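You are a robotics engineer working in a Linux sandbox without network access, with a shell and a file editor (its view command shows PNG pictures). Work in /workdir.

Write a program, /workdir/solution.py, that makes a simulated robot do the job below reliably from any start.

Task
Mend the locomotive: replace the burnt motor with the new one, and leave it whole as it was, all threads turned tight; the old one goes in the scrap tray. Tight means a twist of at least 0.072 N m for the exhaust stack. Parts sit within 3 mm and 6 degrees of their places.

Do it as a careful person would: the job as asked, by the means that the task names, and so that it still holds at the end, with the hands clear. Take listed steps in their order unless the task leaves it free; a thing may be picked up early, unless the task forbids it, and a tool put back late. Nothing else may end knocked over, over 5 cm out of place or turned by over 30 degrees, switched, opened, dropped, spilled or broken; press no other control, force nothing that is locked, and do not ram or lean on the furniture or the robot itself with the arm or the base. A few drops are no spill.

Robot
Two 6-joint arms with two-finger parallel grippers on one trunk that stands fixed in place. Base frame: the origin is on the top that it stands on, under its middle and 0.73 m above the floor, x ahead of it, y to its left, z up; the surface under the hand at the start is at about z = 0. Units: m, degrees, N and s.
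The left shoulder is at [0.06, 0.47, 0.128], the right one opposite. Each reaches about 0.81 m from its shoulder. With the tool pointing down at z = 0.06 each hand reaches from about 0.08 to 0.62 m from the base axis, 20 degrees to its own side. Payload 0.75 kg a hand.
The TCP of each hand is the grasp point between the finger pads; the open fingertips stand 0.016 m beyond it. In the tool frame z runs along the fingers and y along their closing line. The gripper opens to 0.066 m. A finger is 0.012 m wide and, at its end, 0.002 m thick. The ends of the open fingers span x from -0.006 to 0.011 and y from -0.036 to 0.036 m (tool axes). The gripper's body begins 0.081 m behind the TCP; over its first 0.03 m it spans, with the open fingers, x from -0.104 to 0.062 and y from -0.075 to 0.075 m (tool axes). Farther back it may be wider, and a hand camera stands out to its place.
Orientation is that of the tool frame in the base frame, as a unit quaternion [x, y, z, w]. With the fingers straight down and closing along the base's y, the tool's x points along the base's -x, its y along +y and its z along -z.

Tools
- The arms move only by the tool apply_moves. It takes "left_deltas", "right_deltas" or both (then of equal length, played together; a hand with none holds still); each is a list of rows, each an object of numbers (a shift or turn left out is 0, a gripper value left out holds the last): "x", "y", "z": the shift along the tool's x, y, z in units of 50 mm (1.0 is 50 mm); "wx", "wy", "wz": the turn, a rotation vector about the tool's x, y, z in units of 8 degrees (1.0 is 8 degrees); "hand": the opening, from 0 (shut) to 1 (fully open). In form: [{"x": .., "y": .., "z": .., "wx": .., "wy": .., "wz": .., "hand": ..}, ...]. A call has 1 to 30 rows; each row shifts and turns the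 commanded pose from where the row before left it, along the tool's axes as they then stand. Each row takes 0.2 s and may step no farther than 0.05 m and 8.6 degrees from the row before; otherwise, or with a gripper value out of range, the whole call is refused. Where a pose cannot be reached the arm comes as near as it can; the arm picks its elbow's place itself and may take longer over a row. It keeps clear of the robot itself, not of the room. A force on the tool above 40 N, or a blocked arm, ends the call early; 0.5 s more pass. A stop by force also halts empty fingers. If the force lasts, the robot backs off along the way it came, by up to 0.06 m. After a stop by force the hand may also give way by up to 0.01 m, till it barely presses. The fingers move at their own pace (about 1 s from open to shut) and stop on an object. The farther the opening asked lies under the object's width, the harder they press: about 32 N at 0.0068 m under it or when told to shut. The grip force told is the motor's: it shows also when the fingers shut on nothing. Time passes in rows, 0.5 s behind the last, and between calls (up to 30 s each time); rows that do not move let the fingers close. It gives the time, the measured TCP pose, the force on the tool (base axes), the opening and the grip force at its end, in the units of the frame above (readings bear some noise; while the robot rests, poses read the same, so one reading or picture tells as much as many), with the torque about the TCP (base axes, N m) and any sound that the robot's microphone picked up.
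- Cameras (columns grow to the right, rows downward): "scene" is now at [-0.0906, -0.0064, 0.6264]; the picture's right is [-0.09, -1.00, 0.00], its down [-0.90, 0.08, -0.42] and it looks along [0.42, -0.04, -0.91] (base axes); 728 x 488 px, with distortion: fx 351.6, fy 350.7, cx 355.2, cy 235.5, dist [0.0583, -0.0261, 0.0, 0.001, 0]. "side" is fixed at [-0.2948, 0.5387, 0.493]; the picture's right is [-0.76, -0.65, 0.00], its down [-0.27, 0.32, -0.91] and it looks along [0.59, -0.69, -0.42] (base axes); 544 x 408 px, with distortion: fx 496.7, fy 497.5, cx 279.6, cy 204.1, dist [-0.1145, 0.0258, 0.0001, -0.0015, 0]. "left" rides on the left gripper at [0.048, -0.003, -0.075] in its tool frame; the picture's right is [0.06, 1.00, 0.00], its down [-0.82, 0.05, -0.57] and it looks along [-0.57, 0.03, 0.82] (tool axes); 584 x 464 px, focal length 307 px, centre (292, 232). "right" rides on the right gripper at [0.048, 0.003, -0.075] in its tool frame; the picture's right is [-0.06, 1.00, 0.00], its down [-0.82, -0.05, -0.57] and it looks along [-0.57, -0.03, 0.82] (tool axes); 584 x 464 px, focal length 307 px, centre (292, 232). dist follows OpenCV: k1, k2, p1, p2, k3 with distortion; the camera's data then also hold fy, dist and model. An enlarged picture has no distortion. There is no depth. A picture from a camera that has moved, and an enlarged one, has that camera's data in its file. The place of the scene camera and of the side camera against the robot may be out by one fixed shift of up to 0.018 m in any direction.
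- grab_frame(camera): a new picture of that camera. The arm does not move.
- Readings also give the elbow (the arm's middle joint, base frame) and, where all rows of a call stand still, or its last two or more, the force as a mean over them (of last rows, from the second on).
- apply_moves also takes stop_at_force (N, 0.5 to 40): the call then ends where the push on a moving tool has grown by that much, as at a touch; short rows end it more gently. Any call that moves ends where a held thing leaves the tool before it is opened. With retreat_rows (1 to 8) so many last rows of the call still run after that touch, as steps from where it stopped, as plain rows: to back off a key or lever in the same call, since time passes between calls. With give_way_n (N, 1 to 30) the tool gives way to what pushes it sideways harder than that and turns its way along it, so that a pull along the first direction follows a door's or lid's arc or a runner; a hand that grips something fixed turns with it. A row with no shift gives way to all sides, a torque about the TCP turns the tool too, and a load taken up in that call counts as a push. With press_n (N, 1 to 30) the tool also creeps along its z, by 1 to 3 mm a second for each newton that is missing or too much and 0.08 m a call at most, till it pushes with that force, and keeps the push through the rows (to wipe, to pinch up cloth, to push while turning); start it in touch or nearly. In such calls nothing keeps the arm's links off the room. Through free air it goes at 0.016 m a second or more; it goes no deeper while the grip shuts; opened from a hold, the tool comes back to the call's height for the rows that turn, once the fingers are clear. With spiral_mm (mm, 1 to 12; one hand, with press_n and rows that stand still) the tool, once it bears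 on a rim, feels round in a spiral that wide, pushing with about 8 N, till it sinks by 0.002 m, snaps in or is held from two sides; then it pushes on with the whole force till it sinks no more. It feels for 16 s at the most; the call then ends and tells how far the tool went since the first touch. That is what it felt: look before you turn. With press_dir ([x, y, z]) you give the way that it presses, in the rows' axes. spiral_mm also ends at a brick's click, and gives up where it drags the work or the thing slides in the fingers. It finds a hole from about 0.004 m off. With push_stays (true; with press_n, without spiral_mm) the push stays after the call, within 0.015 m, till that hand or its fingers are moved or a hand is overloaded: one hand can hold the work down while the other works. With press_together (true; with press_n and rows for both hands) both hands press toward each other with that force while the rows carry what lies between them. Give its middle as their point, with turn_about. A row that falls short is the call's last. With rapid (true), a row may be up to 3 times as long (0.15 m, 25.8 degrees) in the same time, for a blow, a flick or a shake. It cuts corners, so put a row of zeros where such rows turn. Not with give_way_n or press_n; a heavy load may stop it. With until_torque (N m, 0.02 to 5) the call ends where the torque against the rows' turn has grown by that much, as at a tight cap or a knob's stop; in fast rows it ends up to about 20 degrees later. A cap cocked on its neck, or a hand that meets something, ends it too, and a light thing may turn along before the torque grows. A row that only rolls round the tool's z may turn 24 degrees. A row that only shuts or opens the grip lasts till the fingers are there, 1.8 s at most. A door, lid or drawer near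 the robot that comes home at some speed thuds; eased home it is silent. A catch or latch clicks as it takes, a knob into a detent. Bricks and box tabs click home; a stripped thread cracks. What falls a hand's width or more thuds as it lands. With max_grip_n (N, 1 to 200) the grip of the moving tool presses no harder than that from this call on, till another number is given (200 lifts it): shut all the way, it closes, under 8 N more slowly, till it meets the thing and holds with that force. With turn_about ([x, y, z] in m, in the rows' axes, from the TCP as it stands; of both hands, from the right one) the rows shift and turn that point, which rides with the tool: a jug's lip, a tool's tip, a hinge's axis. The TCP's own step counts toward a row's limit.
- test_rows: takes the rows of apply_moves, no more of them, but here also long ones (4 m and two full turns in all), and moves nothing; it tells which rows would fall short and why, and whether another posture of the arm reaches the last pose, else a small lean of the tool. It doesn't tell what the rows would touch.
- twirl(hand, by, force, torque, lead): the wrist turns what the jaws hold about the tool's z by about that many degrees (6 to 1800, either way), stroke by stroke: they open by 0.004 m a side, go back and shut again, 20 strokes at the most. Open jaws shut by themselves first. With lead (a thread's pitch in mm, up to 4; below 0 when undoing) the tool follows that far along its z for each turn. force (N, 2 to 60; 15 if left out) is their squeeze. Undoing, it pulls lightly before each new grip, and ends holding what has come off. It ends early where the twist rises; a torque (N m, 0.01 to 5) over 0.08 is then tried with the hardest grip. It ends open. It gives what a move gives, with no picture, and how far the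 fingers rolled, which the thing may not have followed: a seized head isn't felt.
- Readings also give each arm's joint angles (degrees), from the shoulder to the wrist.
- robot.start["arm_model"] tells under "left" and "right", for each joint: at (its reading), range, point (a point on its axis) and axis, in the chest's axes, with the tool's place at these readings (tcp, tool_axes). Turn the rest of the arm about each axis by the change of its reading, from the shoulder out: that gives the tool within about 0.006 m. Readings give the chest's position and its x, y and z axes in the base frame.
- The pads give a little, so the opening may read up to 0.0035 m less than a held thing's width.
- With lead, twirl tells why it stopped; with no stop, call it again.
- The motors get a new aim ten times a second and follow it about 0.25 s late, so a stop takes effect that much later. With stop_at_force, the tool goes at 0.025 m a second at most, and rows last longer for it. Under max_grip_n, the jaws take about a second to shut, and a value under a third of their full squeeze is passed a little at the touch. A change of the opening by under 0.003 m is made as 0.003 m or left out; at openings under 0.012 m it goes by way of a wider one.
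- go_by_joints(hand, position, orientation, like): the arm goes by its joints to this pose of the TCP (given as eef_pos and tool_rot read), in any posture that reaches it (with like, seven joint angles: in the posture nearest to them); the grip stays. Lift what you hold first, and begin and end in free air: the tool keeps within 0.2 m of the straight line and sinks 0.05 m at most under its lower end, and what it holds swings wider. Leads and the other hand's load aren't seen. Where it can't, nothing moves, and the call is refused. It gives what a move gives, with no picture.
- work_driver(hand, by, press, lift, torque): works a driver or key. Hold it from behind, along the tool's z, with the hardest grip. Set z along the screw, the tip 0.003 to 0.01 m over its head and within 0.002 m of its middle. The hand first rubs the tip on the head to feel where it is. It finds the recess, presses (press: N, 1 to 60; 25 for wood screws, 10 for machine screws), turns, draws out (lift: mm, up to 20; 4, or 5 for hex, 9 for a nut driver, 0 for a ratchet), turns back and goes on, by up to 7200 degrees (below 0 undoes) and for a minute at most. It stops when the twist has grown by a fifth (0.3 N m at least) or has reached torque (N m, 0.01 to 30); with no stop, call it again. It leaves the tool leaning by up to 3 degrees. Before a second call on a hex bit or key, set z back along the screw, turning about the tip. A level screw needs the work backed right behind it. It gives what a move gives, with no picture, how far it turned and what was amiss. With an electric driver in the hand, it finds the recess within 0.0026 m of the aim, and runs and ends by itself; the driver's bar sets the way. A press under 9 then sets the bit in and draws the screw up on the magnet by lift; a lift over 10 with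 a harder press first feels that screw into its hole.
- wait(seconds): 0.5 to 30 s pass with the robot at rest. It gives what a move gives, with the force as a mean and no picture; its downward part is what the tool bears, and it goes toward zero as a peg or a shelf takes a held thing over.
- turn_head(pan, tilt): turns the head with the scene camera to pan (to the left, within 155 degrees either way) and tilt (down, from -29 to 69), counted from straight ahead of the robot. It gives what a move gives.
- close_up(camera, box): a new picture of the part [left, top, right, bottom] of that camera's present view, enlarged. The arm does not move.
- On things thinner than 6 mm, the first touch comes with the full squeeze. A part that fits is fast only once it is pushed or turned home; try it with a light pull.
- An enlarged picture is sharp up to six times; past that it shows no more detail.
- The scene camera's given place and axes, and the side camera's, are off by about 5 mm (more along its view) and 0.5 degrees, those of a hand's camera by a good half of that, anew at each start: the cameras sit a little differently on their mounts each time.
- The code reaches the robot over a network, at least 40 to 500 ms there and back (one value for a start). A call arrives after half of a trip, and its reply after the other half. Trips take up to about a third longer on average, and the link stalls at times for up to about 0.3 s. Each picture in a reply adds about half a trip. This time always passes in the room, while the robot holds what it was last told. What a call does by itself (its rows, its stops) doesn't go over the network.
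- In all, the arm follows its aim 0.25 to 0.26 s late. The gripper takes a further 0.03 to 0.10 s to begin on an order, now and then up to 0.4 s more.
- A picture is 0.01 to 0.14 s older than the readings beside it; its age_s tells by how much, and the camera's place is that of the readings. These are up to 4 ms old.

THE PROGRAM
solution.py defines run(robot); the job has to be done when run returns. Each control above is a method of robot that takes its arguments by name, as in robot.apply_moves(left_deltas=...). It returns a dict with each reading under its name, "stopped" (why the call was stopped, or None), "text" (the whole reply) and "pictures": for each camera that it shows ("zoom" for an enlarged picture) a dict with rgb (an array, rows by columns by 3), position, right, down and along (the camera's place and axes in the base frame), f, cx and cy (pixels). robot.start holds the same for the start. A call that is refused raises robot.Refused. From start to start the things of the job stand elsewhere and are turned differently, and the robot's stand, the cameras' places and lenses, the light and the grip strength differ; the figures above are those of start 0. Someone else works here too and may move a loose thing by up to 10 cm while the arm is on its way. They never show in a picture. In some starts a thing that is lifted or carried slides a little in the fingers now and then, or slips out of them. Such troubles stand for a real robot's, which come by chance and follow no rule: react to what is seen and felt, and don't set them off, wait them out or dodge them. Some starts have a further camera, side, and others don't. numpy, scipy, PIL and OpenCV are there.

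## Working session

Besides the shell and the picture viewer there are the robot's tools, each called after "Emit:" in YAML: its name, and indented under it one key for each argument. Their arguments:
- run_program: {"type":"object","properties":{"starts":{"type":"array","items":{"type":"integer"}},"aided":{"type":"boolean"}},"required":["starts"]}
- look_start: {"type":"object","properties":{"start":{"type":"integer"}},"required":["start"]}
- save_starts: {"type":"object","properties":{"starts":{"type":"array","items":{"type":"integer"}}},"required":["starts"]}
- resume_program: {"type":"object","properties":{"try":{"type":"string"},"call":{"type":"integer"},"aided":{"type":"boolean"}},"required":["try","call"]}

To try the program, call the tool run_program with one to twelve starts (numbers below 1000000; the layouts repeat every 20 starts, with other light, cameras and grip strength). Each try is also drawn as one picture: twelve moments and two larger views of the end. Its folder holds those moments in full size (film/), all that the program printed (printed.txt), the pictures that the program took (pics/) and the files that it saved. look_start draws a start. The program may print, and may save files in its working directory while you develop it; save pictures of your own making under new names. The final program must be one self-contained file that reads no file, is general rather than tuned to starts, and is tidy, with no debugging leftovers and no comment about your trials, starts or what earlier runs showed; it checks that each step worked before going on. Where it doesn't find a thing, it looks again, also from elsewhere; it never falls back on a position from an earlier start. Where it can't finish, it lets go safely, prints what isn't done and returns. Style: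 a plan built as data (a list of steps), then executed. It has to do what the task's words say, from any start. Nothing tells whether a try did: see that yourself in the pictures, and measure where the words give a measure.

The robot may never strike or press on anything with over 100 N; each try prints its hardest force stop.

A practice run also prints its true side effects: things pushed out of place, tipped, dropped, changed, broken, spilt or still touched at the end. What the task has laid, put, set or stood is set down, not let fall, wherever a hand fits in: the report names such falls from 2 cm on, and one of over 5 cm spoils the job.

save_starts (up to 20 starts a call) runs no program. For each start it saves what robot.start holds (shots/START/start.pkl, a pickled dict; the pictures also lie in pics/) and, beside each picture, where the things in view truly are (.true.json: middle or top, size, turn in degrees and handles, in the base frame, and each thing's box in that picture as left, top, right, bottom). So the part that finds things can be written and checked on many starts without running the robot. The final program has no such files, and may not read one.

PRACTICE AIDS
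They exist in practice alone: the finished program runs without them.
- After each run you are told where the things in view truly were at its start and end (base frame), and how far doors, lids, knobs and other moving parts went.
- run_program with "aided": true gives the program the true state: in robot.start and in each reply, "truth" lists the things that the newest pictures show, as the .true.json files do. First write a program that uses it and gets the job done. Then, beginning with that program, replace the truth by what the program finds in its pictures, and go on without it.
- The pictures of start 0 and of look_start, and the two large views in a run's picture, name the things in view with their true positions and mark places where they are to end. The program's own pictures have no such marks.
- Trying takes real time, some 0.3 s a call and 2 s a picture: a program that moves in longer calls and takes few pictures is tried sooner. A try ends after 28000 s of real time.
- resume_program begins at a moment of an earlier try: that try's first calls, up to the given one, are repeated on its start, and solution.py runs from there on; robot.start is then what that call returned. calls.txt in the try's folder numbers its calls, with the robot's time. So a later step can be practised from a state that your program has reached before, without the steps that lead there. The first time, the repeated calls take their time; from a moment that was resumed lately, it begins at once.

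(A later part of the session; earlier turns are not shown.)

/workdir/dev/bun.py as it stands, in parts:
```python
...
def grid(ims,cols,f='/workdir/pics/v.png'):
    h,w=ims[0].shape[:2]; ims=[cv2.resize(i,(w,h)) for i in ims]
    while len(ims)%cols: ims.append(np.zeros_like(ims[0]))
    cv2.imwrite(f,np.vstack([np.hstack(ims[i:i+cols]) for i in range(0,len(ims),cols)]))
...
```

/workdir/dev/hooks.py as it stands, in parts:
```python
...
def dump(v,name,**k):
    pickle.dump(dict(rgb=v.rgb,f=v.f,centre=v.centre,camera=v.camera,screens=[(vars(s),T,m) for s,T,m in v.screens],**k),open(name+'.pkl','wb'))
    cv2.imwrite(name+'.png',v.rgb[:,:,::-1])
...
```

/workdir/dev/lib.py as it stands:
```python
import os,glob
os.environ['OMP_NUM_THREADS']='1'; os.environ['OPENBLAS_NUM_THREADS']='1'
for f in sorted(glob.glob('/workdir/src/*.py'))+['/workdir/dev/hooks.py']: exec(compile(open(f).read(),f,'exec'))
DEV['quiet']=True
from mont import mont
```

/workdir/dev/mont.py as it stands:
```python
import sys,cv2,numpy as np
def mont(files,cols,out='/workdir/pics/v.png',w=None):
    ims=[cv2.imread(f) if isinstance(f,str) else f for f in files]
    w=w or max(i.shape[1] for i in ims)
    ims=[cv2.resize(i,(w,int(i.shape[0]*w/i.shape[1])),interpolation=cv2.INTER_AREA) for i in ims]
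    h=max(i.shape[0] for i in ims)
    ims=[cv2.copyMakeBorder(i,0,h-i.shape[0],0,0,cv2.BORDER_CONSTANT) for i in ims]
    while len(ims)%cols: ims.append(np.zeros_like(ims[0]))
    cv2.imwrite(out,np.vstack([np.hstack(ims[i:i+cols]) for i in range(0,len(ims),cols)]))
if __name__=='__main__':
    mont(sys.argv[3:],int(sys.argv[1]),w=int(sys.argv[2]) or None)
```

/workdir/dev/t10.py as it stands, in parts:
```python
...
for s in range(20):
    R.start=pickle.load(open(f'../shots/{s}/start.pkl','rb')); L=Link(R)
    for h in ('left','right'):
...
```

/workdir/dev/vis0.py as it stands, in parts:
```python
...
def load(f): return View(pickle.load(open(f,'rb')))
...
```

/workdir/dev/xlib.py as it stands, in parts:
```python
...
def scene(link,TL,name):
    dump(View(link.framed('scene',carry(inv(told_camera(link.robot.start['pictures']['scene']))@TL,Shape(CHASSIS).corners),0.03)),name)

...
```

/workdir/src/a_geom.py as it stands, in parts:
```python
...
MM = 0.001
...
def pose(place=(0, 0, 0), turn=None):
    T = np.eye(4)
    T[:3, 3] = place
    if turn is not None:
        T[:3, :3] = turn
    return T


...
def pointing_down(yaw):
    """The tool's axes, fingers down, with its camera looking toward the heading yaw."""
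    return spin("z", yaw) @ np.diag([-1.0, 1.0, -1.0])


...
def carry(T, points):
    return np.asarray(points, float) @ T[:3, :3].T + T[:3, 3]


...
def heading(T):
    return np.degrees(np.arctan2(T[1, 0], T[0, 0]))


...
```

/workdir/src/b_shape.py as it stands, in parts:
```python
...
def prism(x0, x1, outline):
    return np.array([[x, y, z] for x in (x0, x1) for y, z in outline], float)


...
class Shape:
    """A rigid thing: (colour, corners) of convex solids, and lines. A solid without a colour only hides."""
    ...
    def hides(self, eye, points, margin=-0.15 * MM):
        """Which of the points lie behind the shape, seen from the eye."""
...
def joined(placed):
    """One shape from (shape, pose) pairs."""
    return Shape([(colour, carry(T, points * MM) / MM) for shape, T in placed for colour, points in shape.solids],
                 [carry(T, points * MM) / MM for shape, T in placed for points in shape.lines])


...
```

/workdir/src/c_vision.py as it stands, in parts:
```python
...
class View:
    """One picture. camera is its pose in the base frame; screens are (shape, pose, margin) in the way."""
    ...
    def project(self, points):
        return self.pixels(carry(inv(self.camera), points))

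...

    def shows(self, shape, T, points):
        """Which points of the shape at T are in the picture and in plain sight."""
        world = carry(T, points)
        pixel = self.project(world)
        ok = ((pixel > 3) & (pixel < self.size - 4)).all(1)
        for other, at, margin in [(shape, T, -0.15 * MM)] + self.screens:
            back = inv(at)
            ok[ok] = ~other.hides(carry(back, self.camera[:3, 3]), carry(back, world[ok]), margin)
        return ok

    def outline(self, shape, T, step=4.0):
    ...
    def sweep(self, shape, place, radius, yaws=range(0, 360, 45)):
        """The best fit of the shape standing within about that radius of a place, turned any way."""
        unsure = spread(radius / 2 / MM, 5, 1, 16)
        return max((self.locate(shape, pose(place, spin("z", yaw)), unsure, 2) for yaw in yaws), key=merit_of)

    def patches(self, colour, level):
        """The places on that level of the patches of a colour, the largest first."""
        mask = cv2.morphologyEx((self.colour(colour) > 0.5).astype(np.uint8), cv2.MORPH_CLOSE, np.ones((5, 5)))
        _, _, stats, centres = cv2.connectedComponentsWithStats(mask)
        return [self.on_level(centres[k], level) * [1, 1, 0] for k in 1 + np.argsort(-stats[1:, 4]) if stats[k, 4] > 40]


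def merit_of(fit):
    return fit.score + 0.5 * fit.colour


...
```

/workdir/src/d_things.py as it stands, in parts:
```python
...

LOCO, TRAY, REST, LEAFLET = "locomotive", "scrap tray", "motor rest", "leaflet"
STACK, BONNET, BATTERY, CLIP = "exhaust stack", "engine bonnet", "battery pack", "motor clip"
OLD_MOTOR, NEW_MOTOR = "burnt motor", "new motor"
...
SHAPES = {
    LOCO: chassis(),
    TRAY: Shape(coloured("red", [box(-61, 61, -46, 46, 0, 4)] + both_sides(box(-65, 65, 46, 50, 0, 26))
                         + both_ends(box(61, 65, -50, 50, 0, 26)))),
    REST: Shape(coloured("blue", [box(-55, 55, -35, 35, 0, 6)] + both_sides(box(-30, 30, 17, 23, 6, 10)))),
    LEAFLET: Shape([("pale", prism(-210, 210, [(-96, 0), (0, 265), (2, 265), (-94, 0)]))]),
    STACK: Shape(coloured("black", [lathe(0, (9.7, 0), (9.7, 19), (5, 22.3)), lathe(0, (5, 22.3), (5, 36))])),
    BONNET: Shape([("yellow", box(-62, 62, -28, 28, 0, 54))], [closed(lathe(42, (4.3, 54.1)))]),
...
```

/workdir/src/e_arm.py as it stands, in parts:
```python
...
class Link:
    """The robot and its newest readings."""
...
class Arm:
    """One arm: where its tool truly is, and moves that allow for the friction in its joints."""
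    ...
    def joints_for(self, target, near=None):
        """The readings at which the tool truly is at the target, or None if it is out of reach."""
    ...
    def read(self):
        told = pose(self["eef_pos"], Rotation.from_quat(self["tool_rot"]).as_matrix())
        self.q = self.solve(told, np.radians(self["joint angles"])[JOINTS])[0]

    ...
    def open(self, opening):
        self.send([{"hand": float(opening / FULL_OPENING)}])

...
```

View /workdir/pics/v.png

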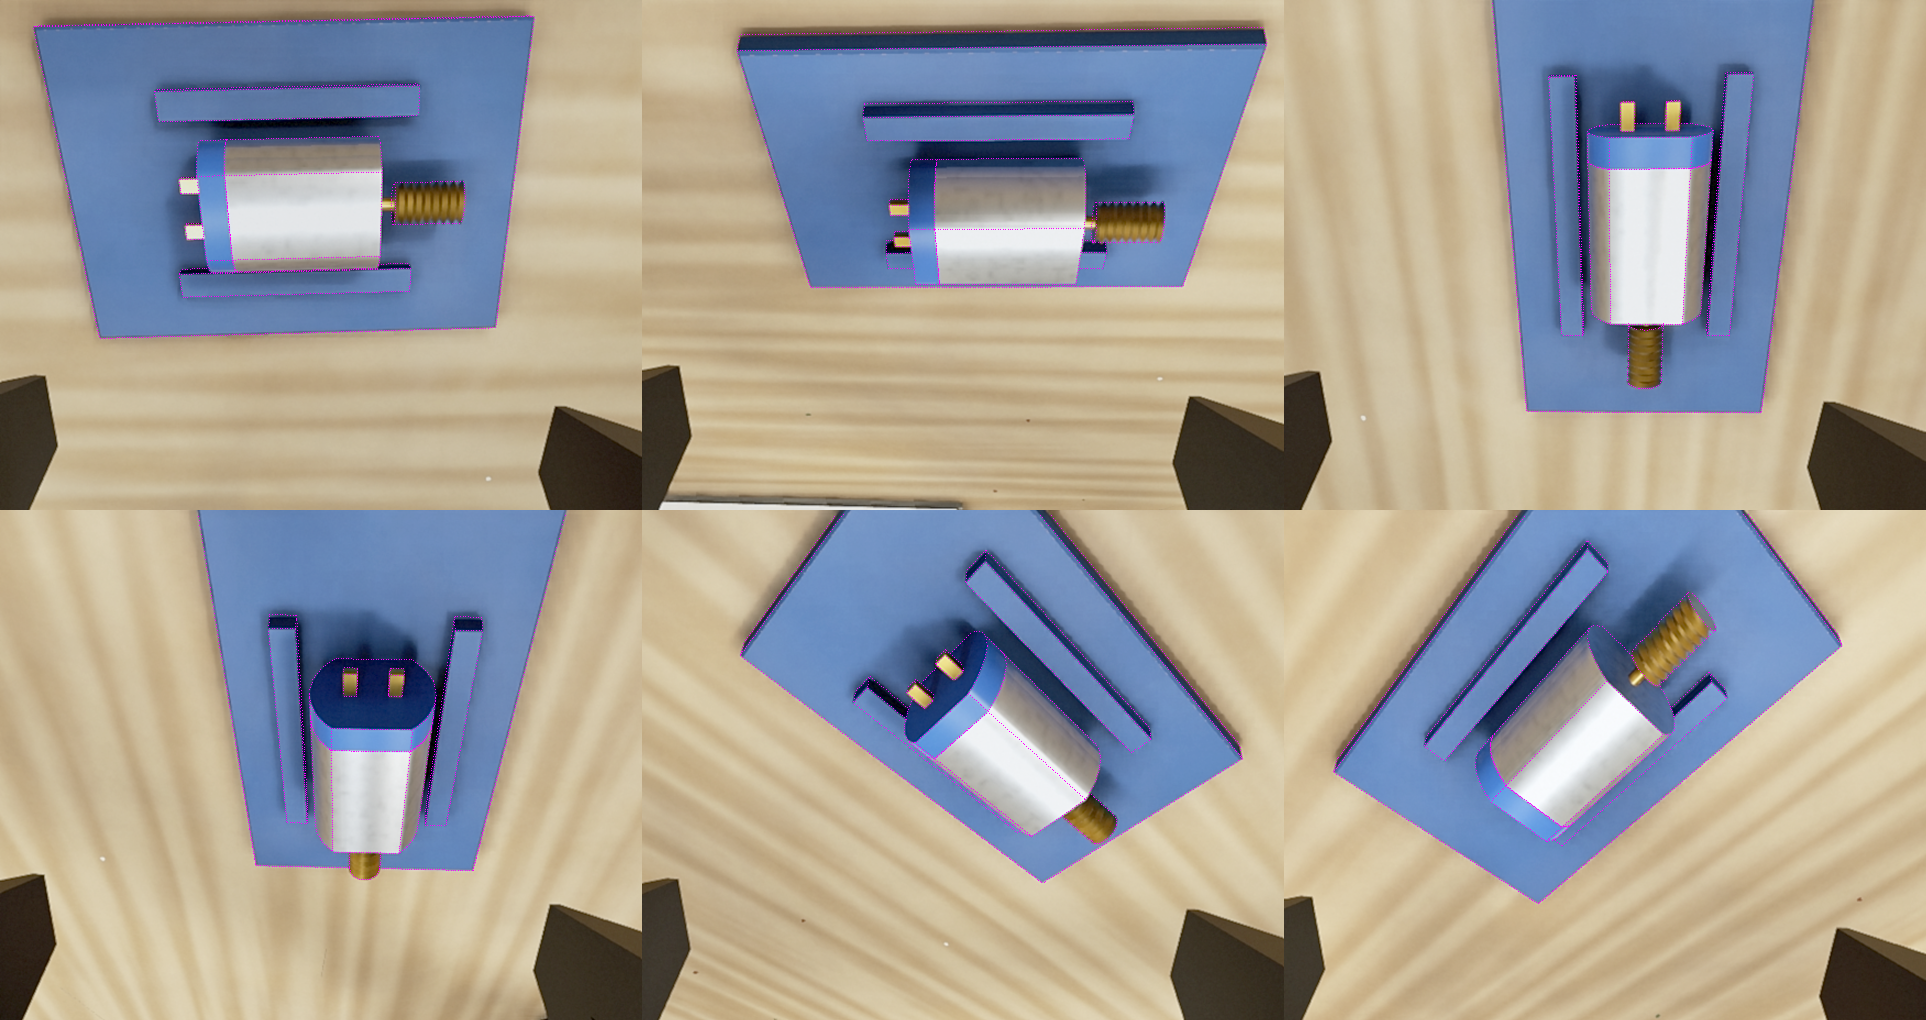

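```bash
cd /workdir; sed -i 's/spin("z", yaw)), unsure, 2) for yaw/spin("z", yaw)), unsure, keep=2) for yaw/' src/c_vision.py; cd dev; (python3 t20.py 0 > /tmp/a0.txt &  python3 t20.py 1 > /tmp/a1.txt; wait); sort -n /tmp/a0.txt /tmp/a1.txt; python3 mont.py 3 640 ../pics/sv{0,1,7,10,13,15}.png
```

```text
0 5 s0.80 c0.84 [ 5  0  6 -1] | 2 s0.63 c0.89 [  4  -6   2 179] | 2 s0.84 c0.84 [7 8 2 1] | s0.65 c0.72 [13  3  1  0] 4
1 5 s0.74 c0.59 [0 3 2 0] | 1 s0.63 c0.84 [  3  -6   2 180] | 1 s0.68 c0.74 [ 2  9  0 -5] | s0.64 c0.89 [ 634.  -135.5    2.     0.3    0.1 -102.5] 4
2 6 s0.82 c0.77 [14  1  4  0] | 1 s0.79 c0.86 [ 14  -2   1 179] | 1 s0.80 c0.80  | s0.69 c0.87 [80 12  1  0] 4
3 5 s0.78 c0.86 [11 -1  5  0] | 2 s0.69 c0.81 [ 16  -5   1 178] | 1 s0.74 c0.63 [13  4  1  2] | s0.67 c0.72 [151 -87   5  -4] 3
4 6 s0.57 c0.51 [-6 14  2  0] | 2 s0.78 c0.78 [  4   2   1 179] | 1 s0.95 c0.76 [5 4 1 0] | s0.65 c0.81 [-33   9   1  -1] 4
5 7 s0.86 c0.75 [4 2 3 0] | 1 s0.75 c0.81 [  6  -1   1 180] | 1 s0.83 c0.76 [6 2 1 0] | s0.82 c0.84 [467.3 -71.1  -1.    0.1   0.6 -78.9] 4
6 4 s0.85 c0.84 [ 7  0  5 -1] | 1 s0.71 c0.89 [   9   -6    2 -180] | 2 s0.90 c0.83 [10  5  1  0] | s0.65 c0.65 [ 67 -21   2 -21] 4
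7 5 s0.84 c0.75 [-6 -3  9 -1] | 2 s0.66 c0.85 [  -2   -8   -1 -180] | 2 s0.85 c0.83 [-2  1  1  1] | s0.64 c0.88 [486.1 -11.1   0.2  -0.   -0.1 -92.1] 4
8 6 s0.68 c0.84 [ 8 -6  1  0] | 2 s0.75 c0.88 [  6 -14   3 179] | 2 s0.83 c0.82 [ 7  0  1 -2] | s0.56 c0.75 [  93 -111   -1    3] 4
9 4 s0.88 c0.70 [9 2 9 0] | 1 s0.60 c0.91 [  14   -6    2 -180] | 2 s0.84 c0.87 [14  9  2  0] | s0.81 c0.83 [8 3 0 0] 4
10 5 s0.87 c0.83 [ 1 -8  6 -1] | 2 s0.71 c0.91 [  0 -12   1 180] | 1 s0.82 c0.75 [ 3 -4  1  0] | s0.71 c0.78 [ 236 -230    6   -4] 4
11 6 s0.89 c0.87 [-4  2  7  1] | 2 s0.73 c0.83 [  2  -2   0 180] | 2 s0.84 c0.80 [-3  4  1  1] | s0.66 c0.63 [  94 -225    0    0] 4
12 7 s0.73 c0.80 [6 2 0 0] | 1 s0.66 c0.92 [   7   -4    2 -180] | 1 s0.70 c0.74 [ 9 12  1  1] | s0.79 c0.88 [93 18  3  0] 4
13 4 s0.83 c0.88 [15  6  2  1] | 2 s0.81 c0.83 [  18    3    3 -180] | 2 s0.78 c0.78 [8 6 1 2] | s0.67 c0.87 [330 -71   4   2] 4
14 5 s0.73 c0.78 [12  2  1 -1] | 2 s0.63 c0.87 [ 13  -7   2 180] | 2 s0.82 c0.83 [21  9  1 -1] | s0.61 c0.69 [ 97 -37   5  -2] 4
15 4 s0.85 c0.84 [ 4 -4  7  0] | 2 s0.72 c0.90 [  8  -8   1 180] | 3 s0.88 c0.82 [ 5 -1  1  1] | s0.76 c0.72 [14 -9 -1  0] 4
16 4 s0.85 c0.85 [-6  8  6  0] | 2 s0.86 c0.87 [ -6   5   4 180] | 3 s0.85 c0.84 [-5 11  1  0] | s0.62 c0.83 [ 302 -184    2    3] 4
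17 5 s0.76 c0.72 [ 4  2 -1  0] | 2 s0.82 c0.85 [   1    1    1 -179] | 2 s0.83 c0.79 [-3  4  1  3] | s0.67 c0.73 [  79 -312    4    8] 4
18 5 s0.75 c0.77 [ 5  6 -2  0] | 2 s0.81 c0.82 [  3   9   0 180] | 1 s0.89 c0.78 [3 6 1 3] | s0.71 c0.91 [600.3 -40.3   1.9  -0.4   0.  -84. ] 4
19 4 s0.64 c0.84 [13  4  2  0] | 2 s0.72 c0.86 [ 11  -5   2 180] | 2 s0.89 c0.85 [13  9  2 -1] | s0.70 c0.74 [25 -5 -1  0] 4
```

View /workdir/pics/v.png

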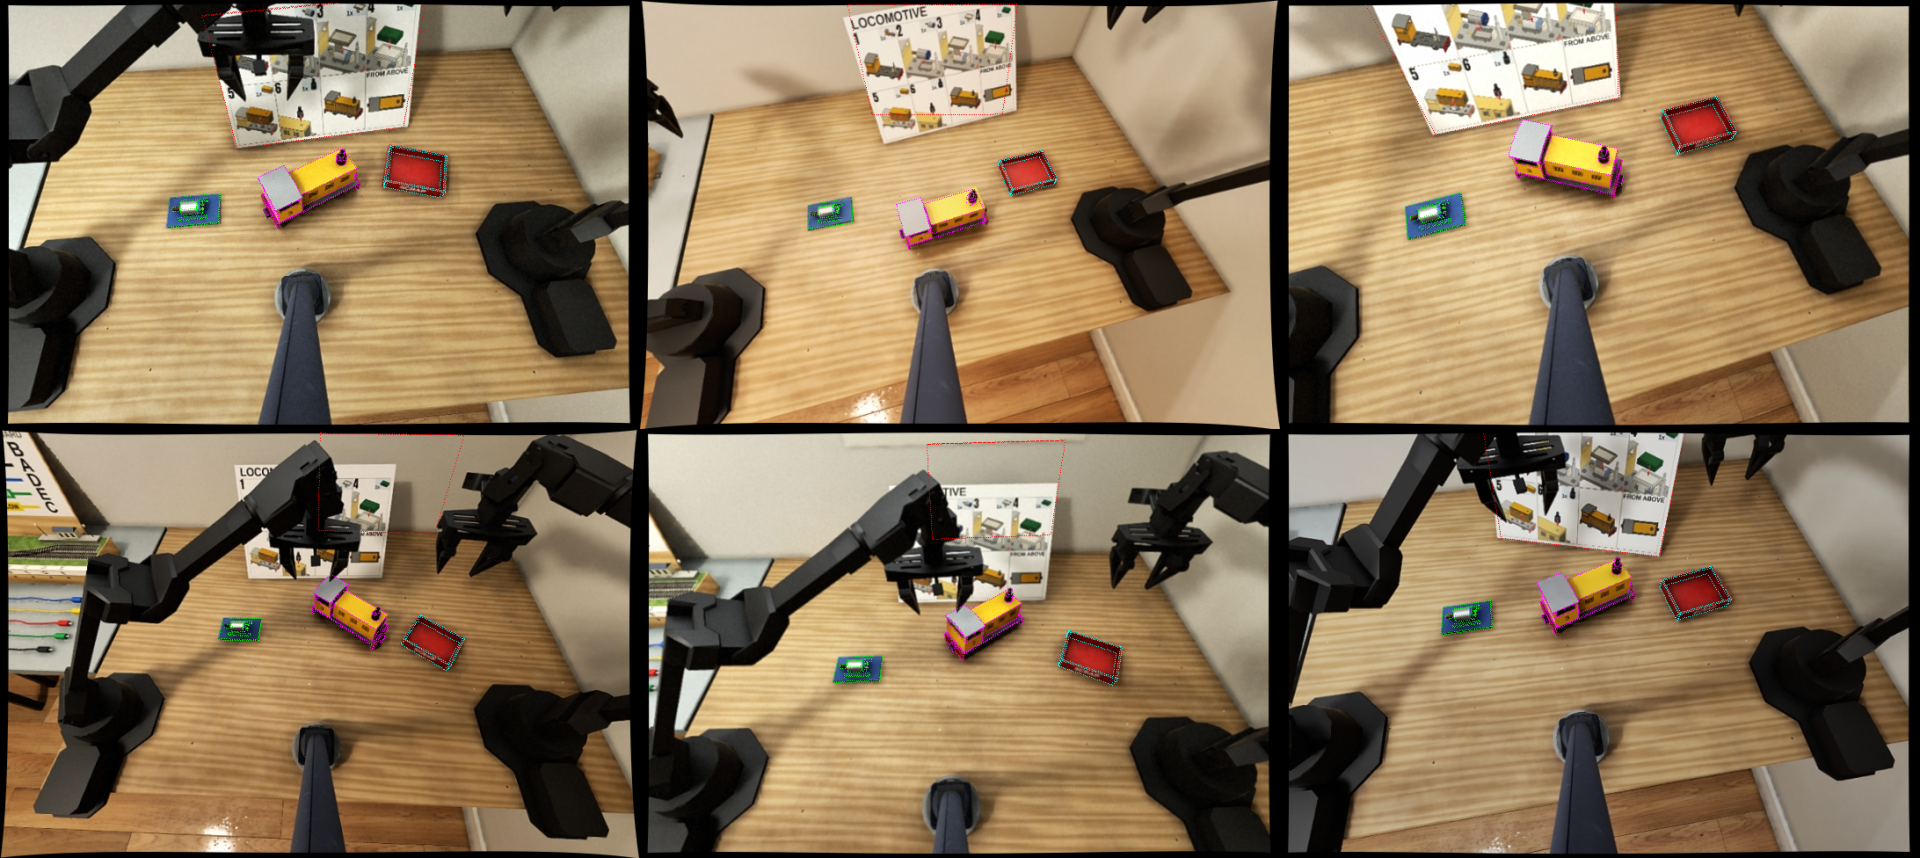

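```bash
cd /workdir; python3 - <<'E'
s=open('src/c_vision.py').read()
s=s.replace('''    def shows(self, shape, T, points):
        """Which points of the shape at T are in the picture and in plain sight."""
        world = carry(T, points)
        pixel = self.project(world)
        ok = ((pixel > 3) & (pixel < self.size - 4)).all(1)
        for other, at, margin in [(shape, T, -0.15 * MM)] + self.screens:
            back = inv(at)
            ok[ok] = ~other.hides(carry(back, self.camera[:3, 3]), carry(back, world[ok]), margin)
        return ok
''','''    def in_sight(self, points, screens):
        pixel = self.project(points)
        ok = ((pixel > 3) & (pixel < self.size - 4)).all(1)
        for shape, T, margin in screens:
            back = inv(T)
            ok[ok] = ~shape.hides(carry(back, self.camera[:3, 3]), carry(back, points[ok]), margin)
        return ok

    def shows(self, shape, T, points):
        """Which points of the shape at T are in the picture and in plain sight."""
        return self.in_sight(carry(T, points), [(shape, T, -0.15 * MM)] + self.screens)
''')
s=s.replace('''

def merit_of(fit):''','''
    def paper_foot(self):
        """Points along the line where, going away from the robot, the wood gives way to paper or wall."""
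        x, y = np.meshgrid(np.arange(0.15, 0.85, 0.005), np.arange(-0.45, 0.45, 0.01))
        table = np.c_[x.ravel(), y.ravel(), np.zeros(x.size)]
        seen = self.in_sight(table, self.screens).reshape(x.shape)
        pixel = self.project(table).astype(np.float32).reshape(*x.shape, 2)
        red, _, blue = cv2.split(cv2.remap(self.image, pixel, None, cv2.INTER_LINEAR) + 1)
        wood = seen & (x < 0.4)
        pale = seen & (blue / red > 1.25 * np.median((blue / red)[wood])) & (red > 0.6 * np.median(red[wood]))
        pale = cv2.morphologyEx(pale.astype(np.uint8), cv2.MORPH_OPEN, np.ones((3, 3)))
        return np.c_[x[0, pale.argmax(1)], y[:, 0], np.zeros(len(y))][pale.any(1)]


def merit_of(fit):''')
open('src/c_vision.py','w').write(s)
s=open('src/d_things.py').read()
s=s.replace('''    LEAFLET: Shape([("pale", prism(-210, 210, [(-96, 0), (0, 265), (2, 265), (-94, 0)]))]),
''','').replace('LOCO, TRAY, REST, LEAFLET = "locomotive", "scrap tray", "motor rest", "leaflet"','LOCO, TRAY, REST = "locomotive", "scrap tray", "motor rest"')
open('src/d_things.py','w').write(s)
E
cat > dev/t20.py <<'E'
from bun import *
import json,sys
W=joined([(SHAPES[LOCO],np.eye(4)),(SHAPES[BONNET],pose([.026,0,.038])),(SHAPES[STACK],pose([.068,0,.092]))])
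R=joined([(SHAPES[REST],np.eye(4)),(SHAPES[NEW_MOTOR],pose([0,0,.006]))])
ims=[];S={}
for s in range(20):
    st=pickle.load(open(f'../shots/{s}/start.pkl','rb')); v=View(st['pictures']['scene']); items=[]
    for nm,sh,col,lev,yaws in ((LOCO,W,'yellow',.07,range(0,360,45)),(TRAY,SHAPES[TRAY],'red',.01,range(0,180,45)),(REST,R,'blue',.006,range(0,360,45))):
        P=[p for p in v.patches(col,lev) if 0<p[0]<.6 and abs(p[1])<.5]
        f=v.sweep(sh,P[0],0.04,yaws); items.append((sh,f.pose))
    v.screens=[(a,b,0.006) for a,b in items]; F=v.paper_foot(); im=v.rgb[:,:,::-1].copy(); S[s]=([b for a,b in items],F)
    for p in v.project(F): cv2.circle(im,tuple(int(a) for a in p),2,(255,0,255),-1)
    ims.append(cv2.resize(im[:300,120:620],None,fx=0.76,fy=0.76))
grid(ims,5); pickle.dump(S,open('survey.pkl','wb'))
E
cd dev; python3 t20.py
```

```text
(no output)
```

View /workdir/pics/v.png

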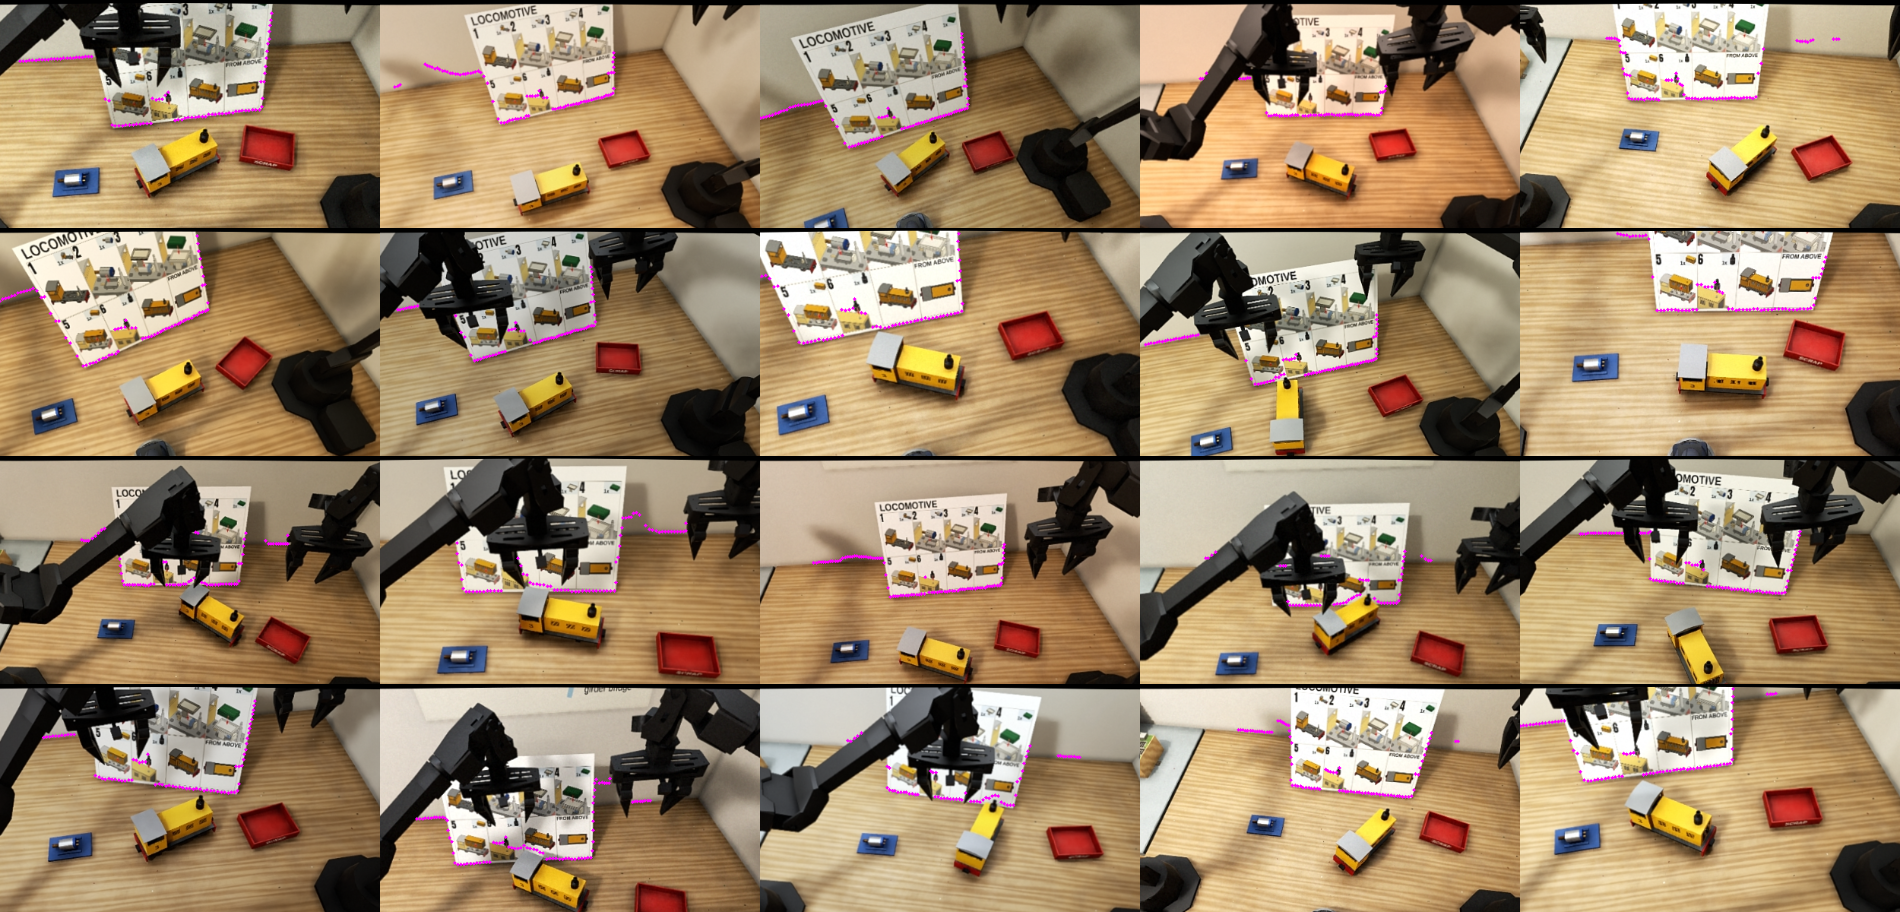

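```bash
cd /workdir/dev; python3 - <<'E'
from lib import *
for s in (12,3):
    class R:
        start=pickle.load(open(f'/workdir/shots/{s}/start.pkl','rb')); Refused=Exception
    for side in ('right','left'):
        a=Arm(Link(R),side); print(side,a.sense,np.degrees(a.limits).tolist(),a.pivots[:3].tolist())
S=pickle.load(open('survey.pkl','rb'))
a=Arm(Link(R),'right')
for s in range(20):
    q=a.joints_for(S[s][0][0]@pose([0.02,0,0.15],pointing_down(180))); print(s,round(heading(S[s][0][0])),None if q is None else np.degrees(q).round(),end=' | ')
for s in range(20):
    st=pickle.load(open(f'/workdir/shots/{s}/start.pkl','rb')); print(st['left_eef_pos'],st['right_eef_pos'],st['head pan, tilt'],st['chest position'])
E
grep -h "q6" ../runs/013_start12/printed.txt | head -3
```

```text
right 1.0 [[-175.0, 175.0], [-104.0, 70.0], [2.0, 178.0], [-175.0, 175.0], [-105.00000000000001, 126.0], [-175.0, 175.0]] [[0.06, -0.47, 0.08], [0.06, -0.47, 0.128], [0.0594, -0.4704, 0.4339]]
left -1.0 [[-175.0, 175.0], [-104.0, 70.0], [2.0, 178.0], [-175.0, 175.0], [-105.00000000000001, 126.0], [-175.0, 175.0]] [[0.06, 0.47, 0.08], [0.06, 0.47, 0.128], [0.103, 0.4699, 0.4309]]
right 1.0 [[-175.0, 175.0], [-104.0, 70.0], [2.0, 178.0], [-175.0, 175.0], [-105.00000000000001, 126.0], [-175.0, 175.0]] [[0.06, -0.47, 0.08], [0.06, -0.47, 0.128], [0.0924, -0.4327, 0.4299]]
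left -1.0 [[-175.0, 175.0], [-104.0, 70.0], [2.0, 178.0], [-175.0, 175.0], [-105.00000000000001, 126.0], [-175.0, 175.0]] [[0.06, 0.47, 0.08], [0.06, 0.47, 0.128], [0.2061, 0.2566, 0.2912]]
0 -67 [ 68.  19.  77.  -1.  84. -44.] | 1 -84 [ 76.  11.  90.   0.  79. -20.] | 2 -70 [ 70.  11.  91.   0.  78. -40.] | 3 -116 [66. 20. 76. -0. 84.  2.] | 4 -43 [ 64.  14.  86.  -0.  80. -73.] | 5 -80 [ 75.   8.  95.  -0.  78. -26.] | 6 -75 [ 67.  16.  83.  -1.  82. -39.] | 7 -120 [70. 13. 87.  0. 81.  9.] | 8 -11 [  69.   26.   68.   -0.   86. -100.] | 9 -98 [ 70.   7.  94.  -0.  79. -11.] | 10 -127 [54. 19. 79.  0. 83.  1.] | 11 -103 [ 59.  32.  58.  -0.  91. -18.] | 12 -114 [67. 19. 80.  0. 82.  2.] | 13 -55 [ 45.  35.  53.  -0.  92. -80.] | 14 -157 [72. 27. 67.  0. 86. 48.] | 15 -72 [ 58.  21.  75.  -0.  84. -50.] | 16 -122 [64. 23. 71.  0. 85.  6.] | 17 -21 [  54.   25.   70.   -0.   85. -106.] | 18 -38 [ 59.  15.  86.   0.  79. -84.] | 19 -126 [63. 27. 66. -0. 87.  9.] | [0.2892, 0.0278, 0.2429] [0.3382, -0.3701, 0.3296] [-5.3, 65.1] [0.0001, -0.0001, 0.128]
[0.396, 0.4704, 0.2042] [0.3135, -0.4178, 0.3574] [-13.2, 64.1] [0.0, 0.0, 0.1279]
[0.3966, 0.47, 0.2923] [0.3346, -0.385, 0.2968] [-21.4, 67.4] [-0.0001, -0.0001, 0.128]
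[0.351, 0.0453, 0.2411] [0.2801, -0.2161, 0.3124] [-4.0, 60.8] [0.0, -0.0, 0.1279]
[0.3956, 0.4705, 0.2049] [0.2838, -0.3076, 0.3611] [5.3, 65.1] [0.0, -0.0, 0.1281]
[0.3003, 0.4701, 0.3128] [0.3642, -0.4723, 0.316] [-19.2, 68.8] [0.0001, -0.0, 0.128]
[0.2888, 0.0243, 0.2424] [0.3109, -0.2791, 0.274] [-16.1, 62.4] [-0.0, -0.0002, 0.128]
[0.3961, 0.4695, 0.2739] [0.2772, -0.3691, 0.2793] [-15.9, 68.5] [-0.0, -0.0, 0.1282]
[0.2881, 0.0347, 0.243] [0.3975, -0.3058, 0.2442] [-15.1, 61.1] [-0.0, 0.0001, 0.1282]
[0.397, 0.471, 0.2898] [0.3942, -0.4357, 0.2945] [-4.3, 68.8] [-0.0, -0.0003, 0.1281]
[0.29, 0.0186, 0.2418] [0.3154, -0.2755, 0.2455] [1.6, 59.3] [-0.0002, -0.0, 0.1279]
[0.2892, 0.0219, 0.2431] [0.3433, -0.3008, 0.246] [-1.1, 57.8] [-0.0, 0.0002, 0.1279]
[0.3966, 0.4696, 0.2818] [0.2963, -0.2956, 0.2869] [-6.0, 55.9] [0.0001, 0.0, 0.1281]
[0.29, 0.0188, 0.2426] [0.3405, -0.3559, 0.2453] [-0.4, 52.8] [-0.0002, 0.0002, 0.1281]
[0.3481, 0.067, 0.2429] [0.2984, -0.1899, 0.2792] [-0.9, 57.5] [-0.0001, -0.0002, 0.1279]
[0.3515, 0.0449, 0.2422] [0.3787, -0.3296, 0.2452] [-8.7, 63.4] [0.0, 0.0001, 0.128]
[0.3522, 0.0466, 0.245] [0.2772, -0.221, 0.3057] [-6.7, 53.8] [-0.0001, -0.0002, 0.128]
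[0.2896, 0.0182, 0.2435] [0.3565, -0.3829, 0.3158] [5.1, 61.3] [-0.0, -0.0, 0.128]
[0.3003, 0.4697, 0.3264] [0.2763, -0.3147, 0.3436] [6.7, 65.0] [0.0, 0.0001, 0.128]
[0.3507, 0.0532, 0.242] [0.4165, -0.37, 0.2452] [-10.6, 65.0] [0.0001, -0.0001, 0.1279]
[156]  t 432.6 [213.6 -68.9  85.1  -0.3   0.2  62.5] F [2.6, 6.3, 1.1] Tq [-0.3, 0.09, 0.0] w 0.0495 0.1 q6 7.5
[158]  t 434.5 [214.1 -68.9  86.2  -0.2   0.1  62.4] F [1.5, -0.3, -0.2] Tq [0.07, 0.02, -0.02] w 0.0316 11.7 q6 7.5
[160]  t 436.8 [215.7 -69.   94.2  -0.1   0.6  62.4] F [-1.3, 3.1, -6.0] Tq [0.21, -0.14, 0.04] w 0.0313 16.3 q6 7.3
```

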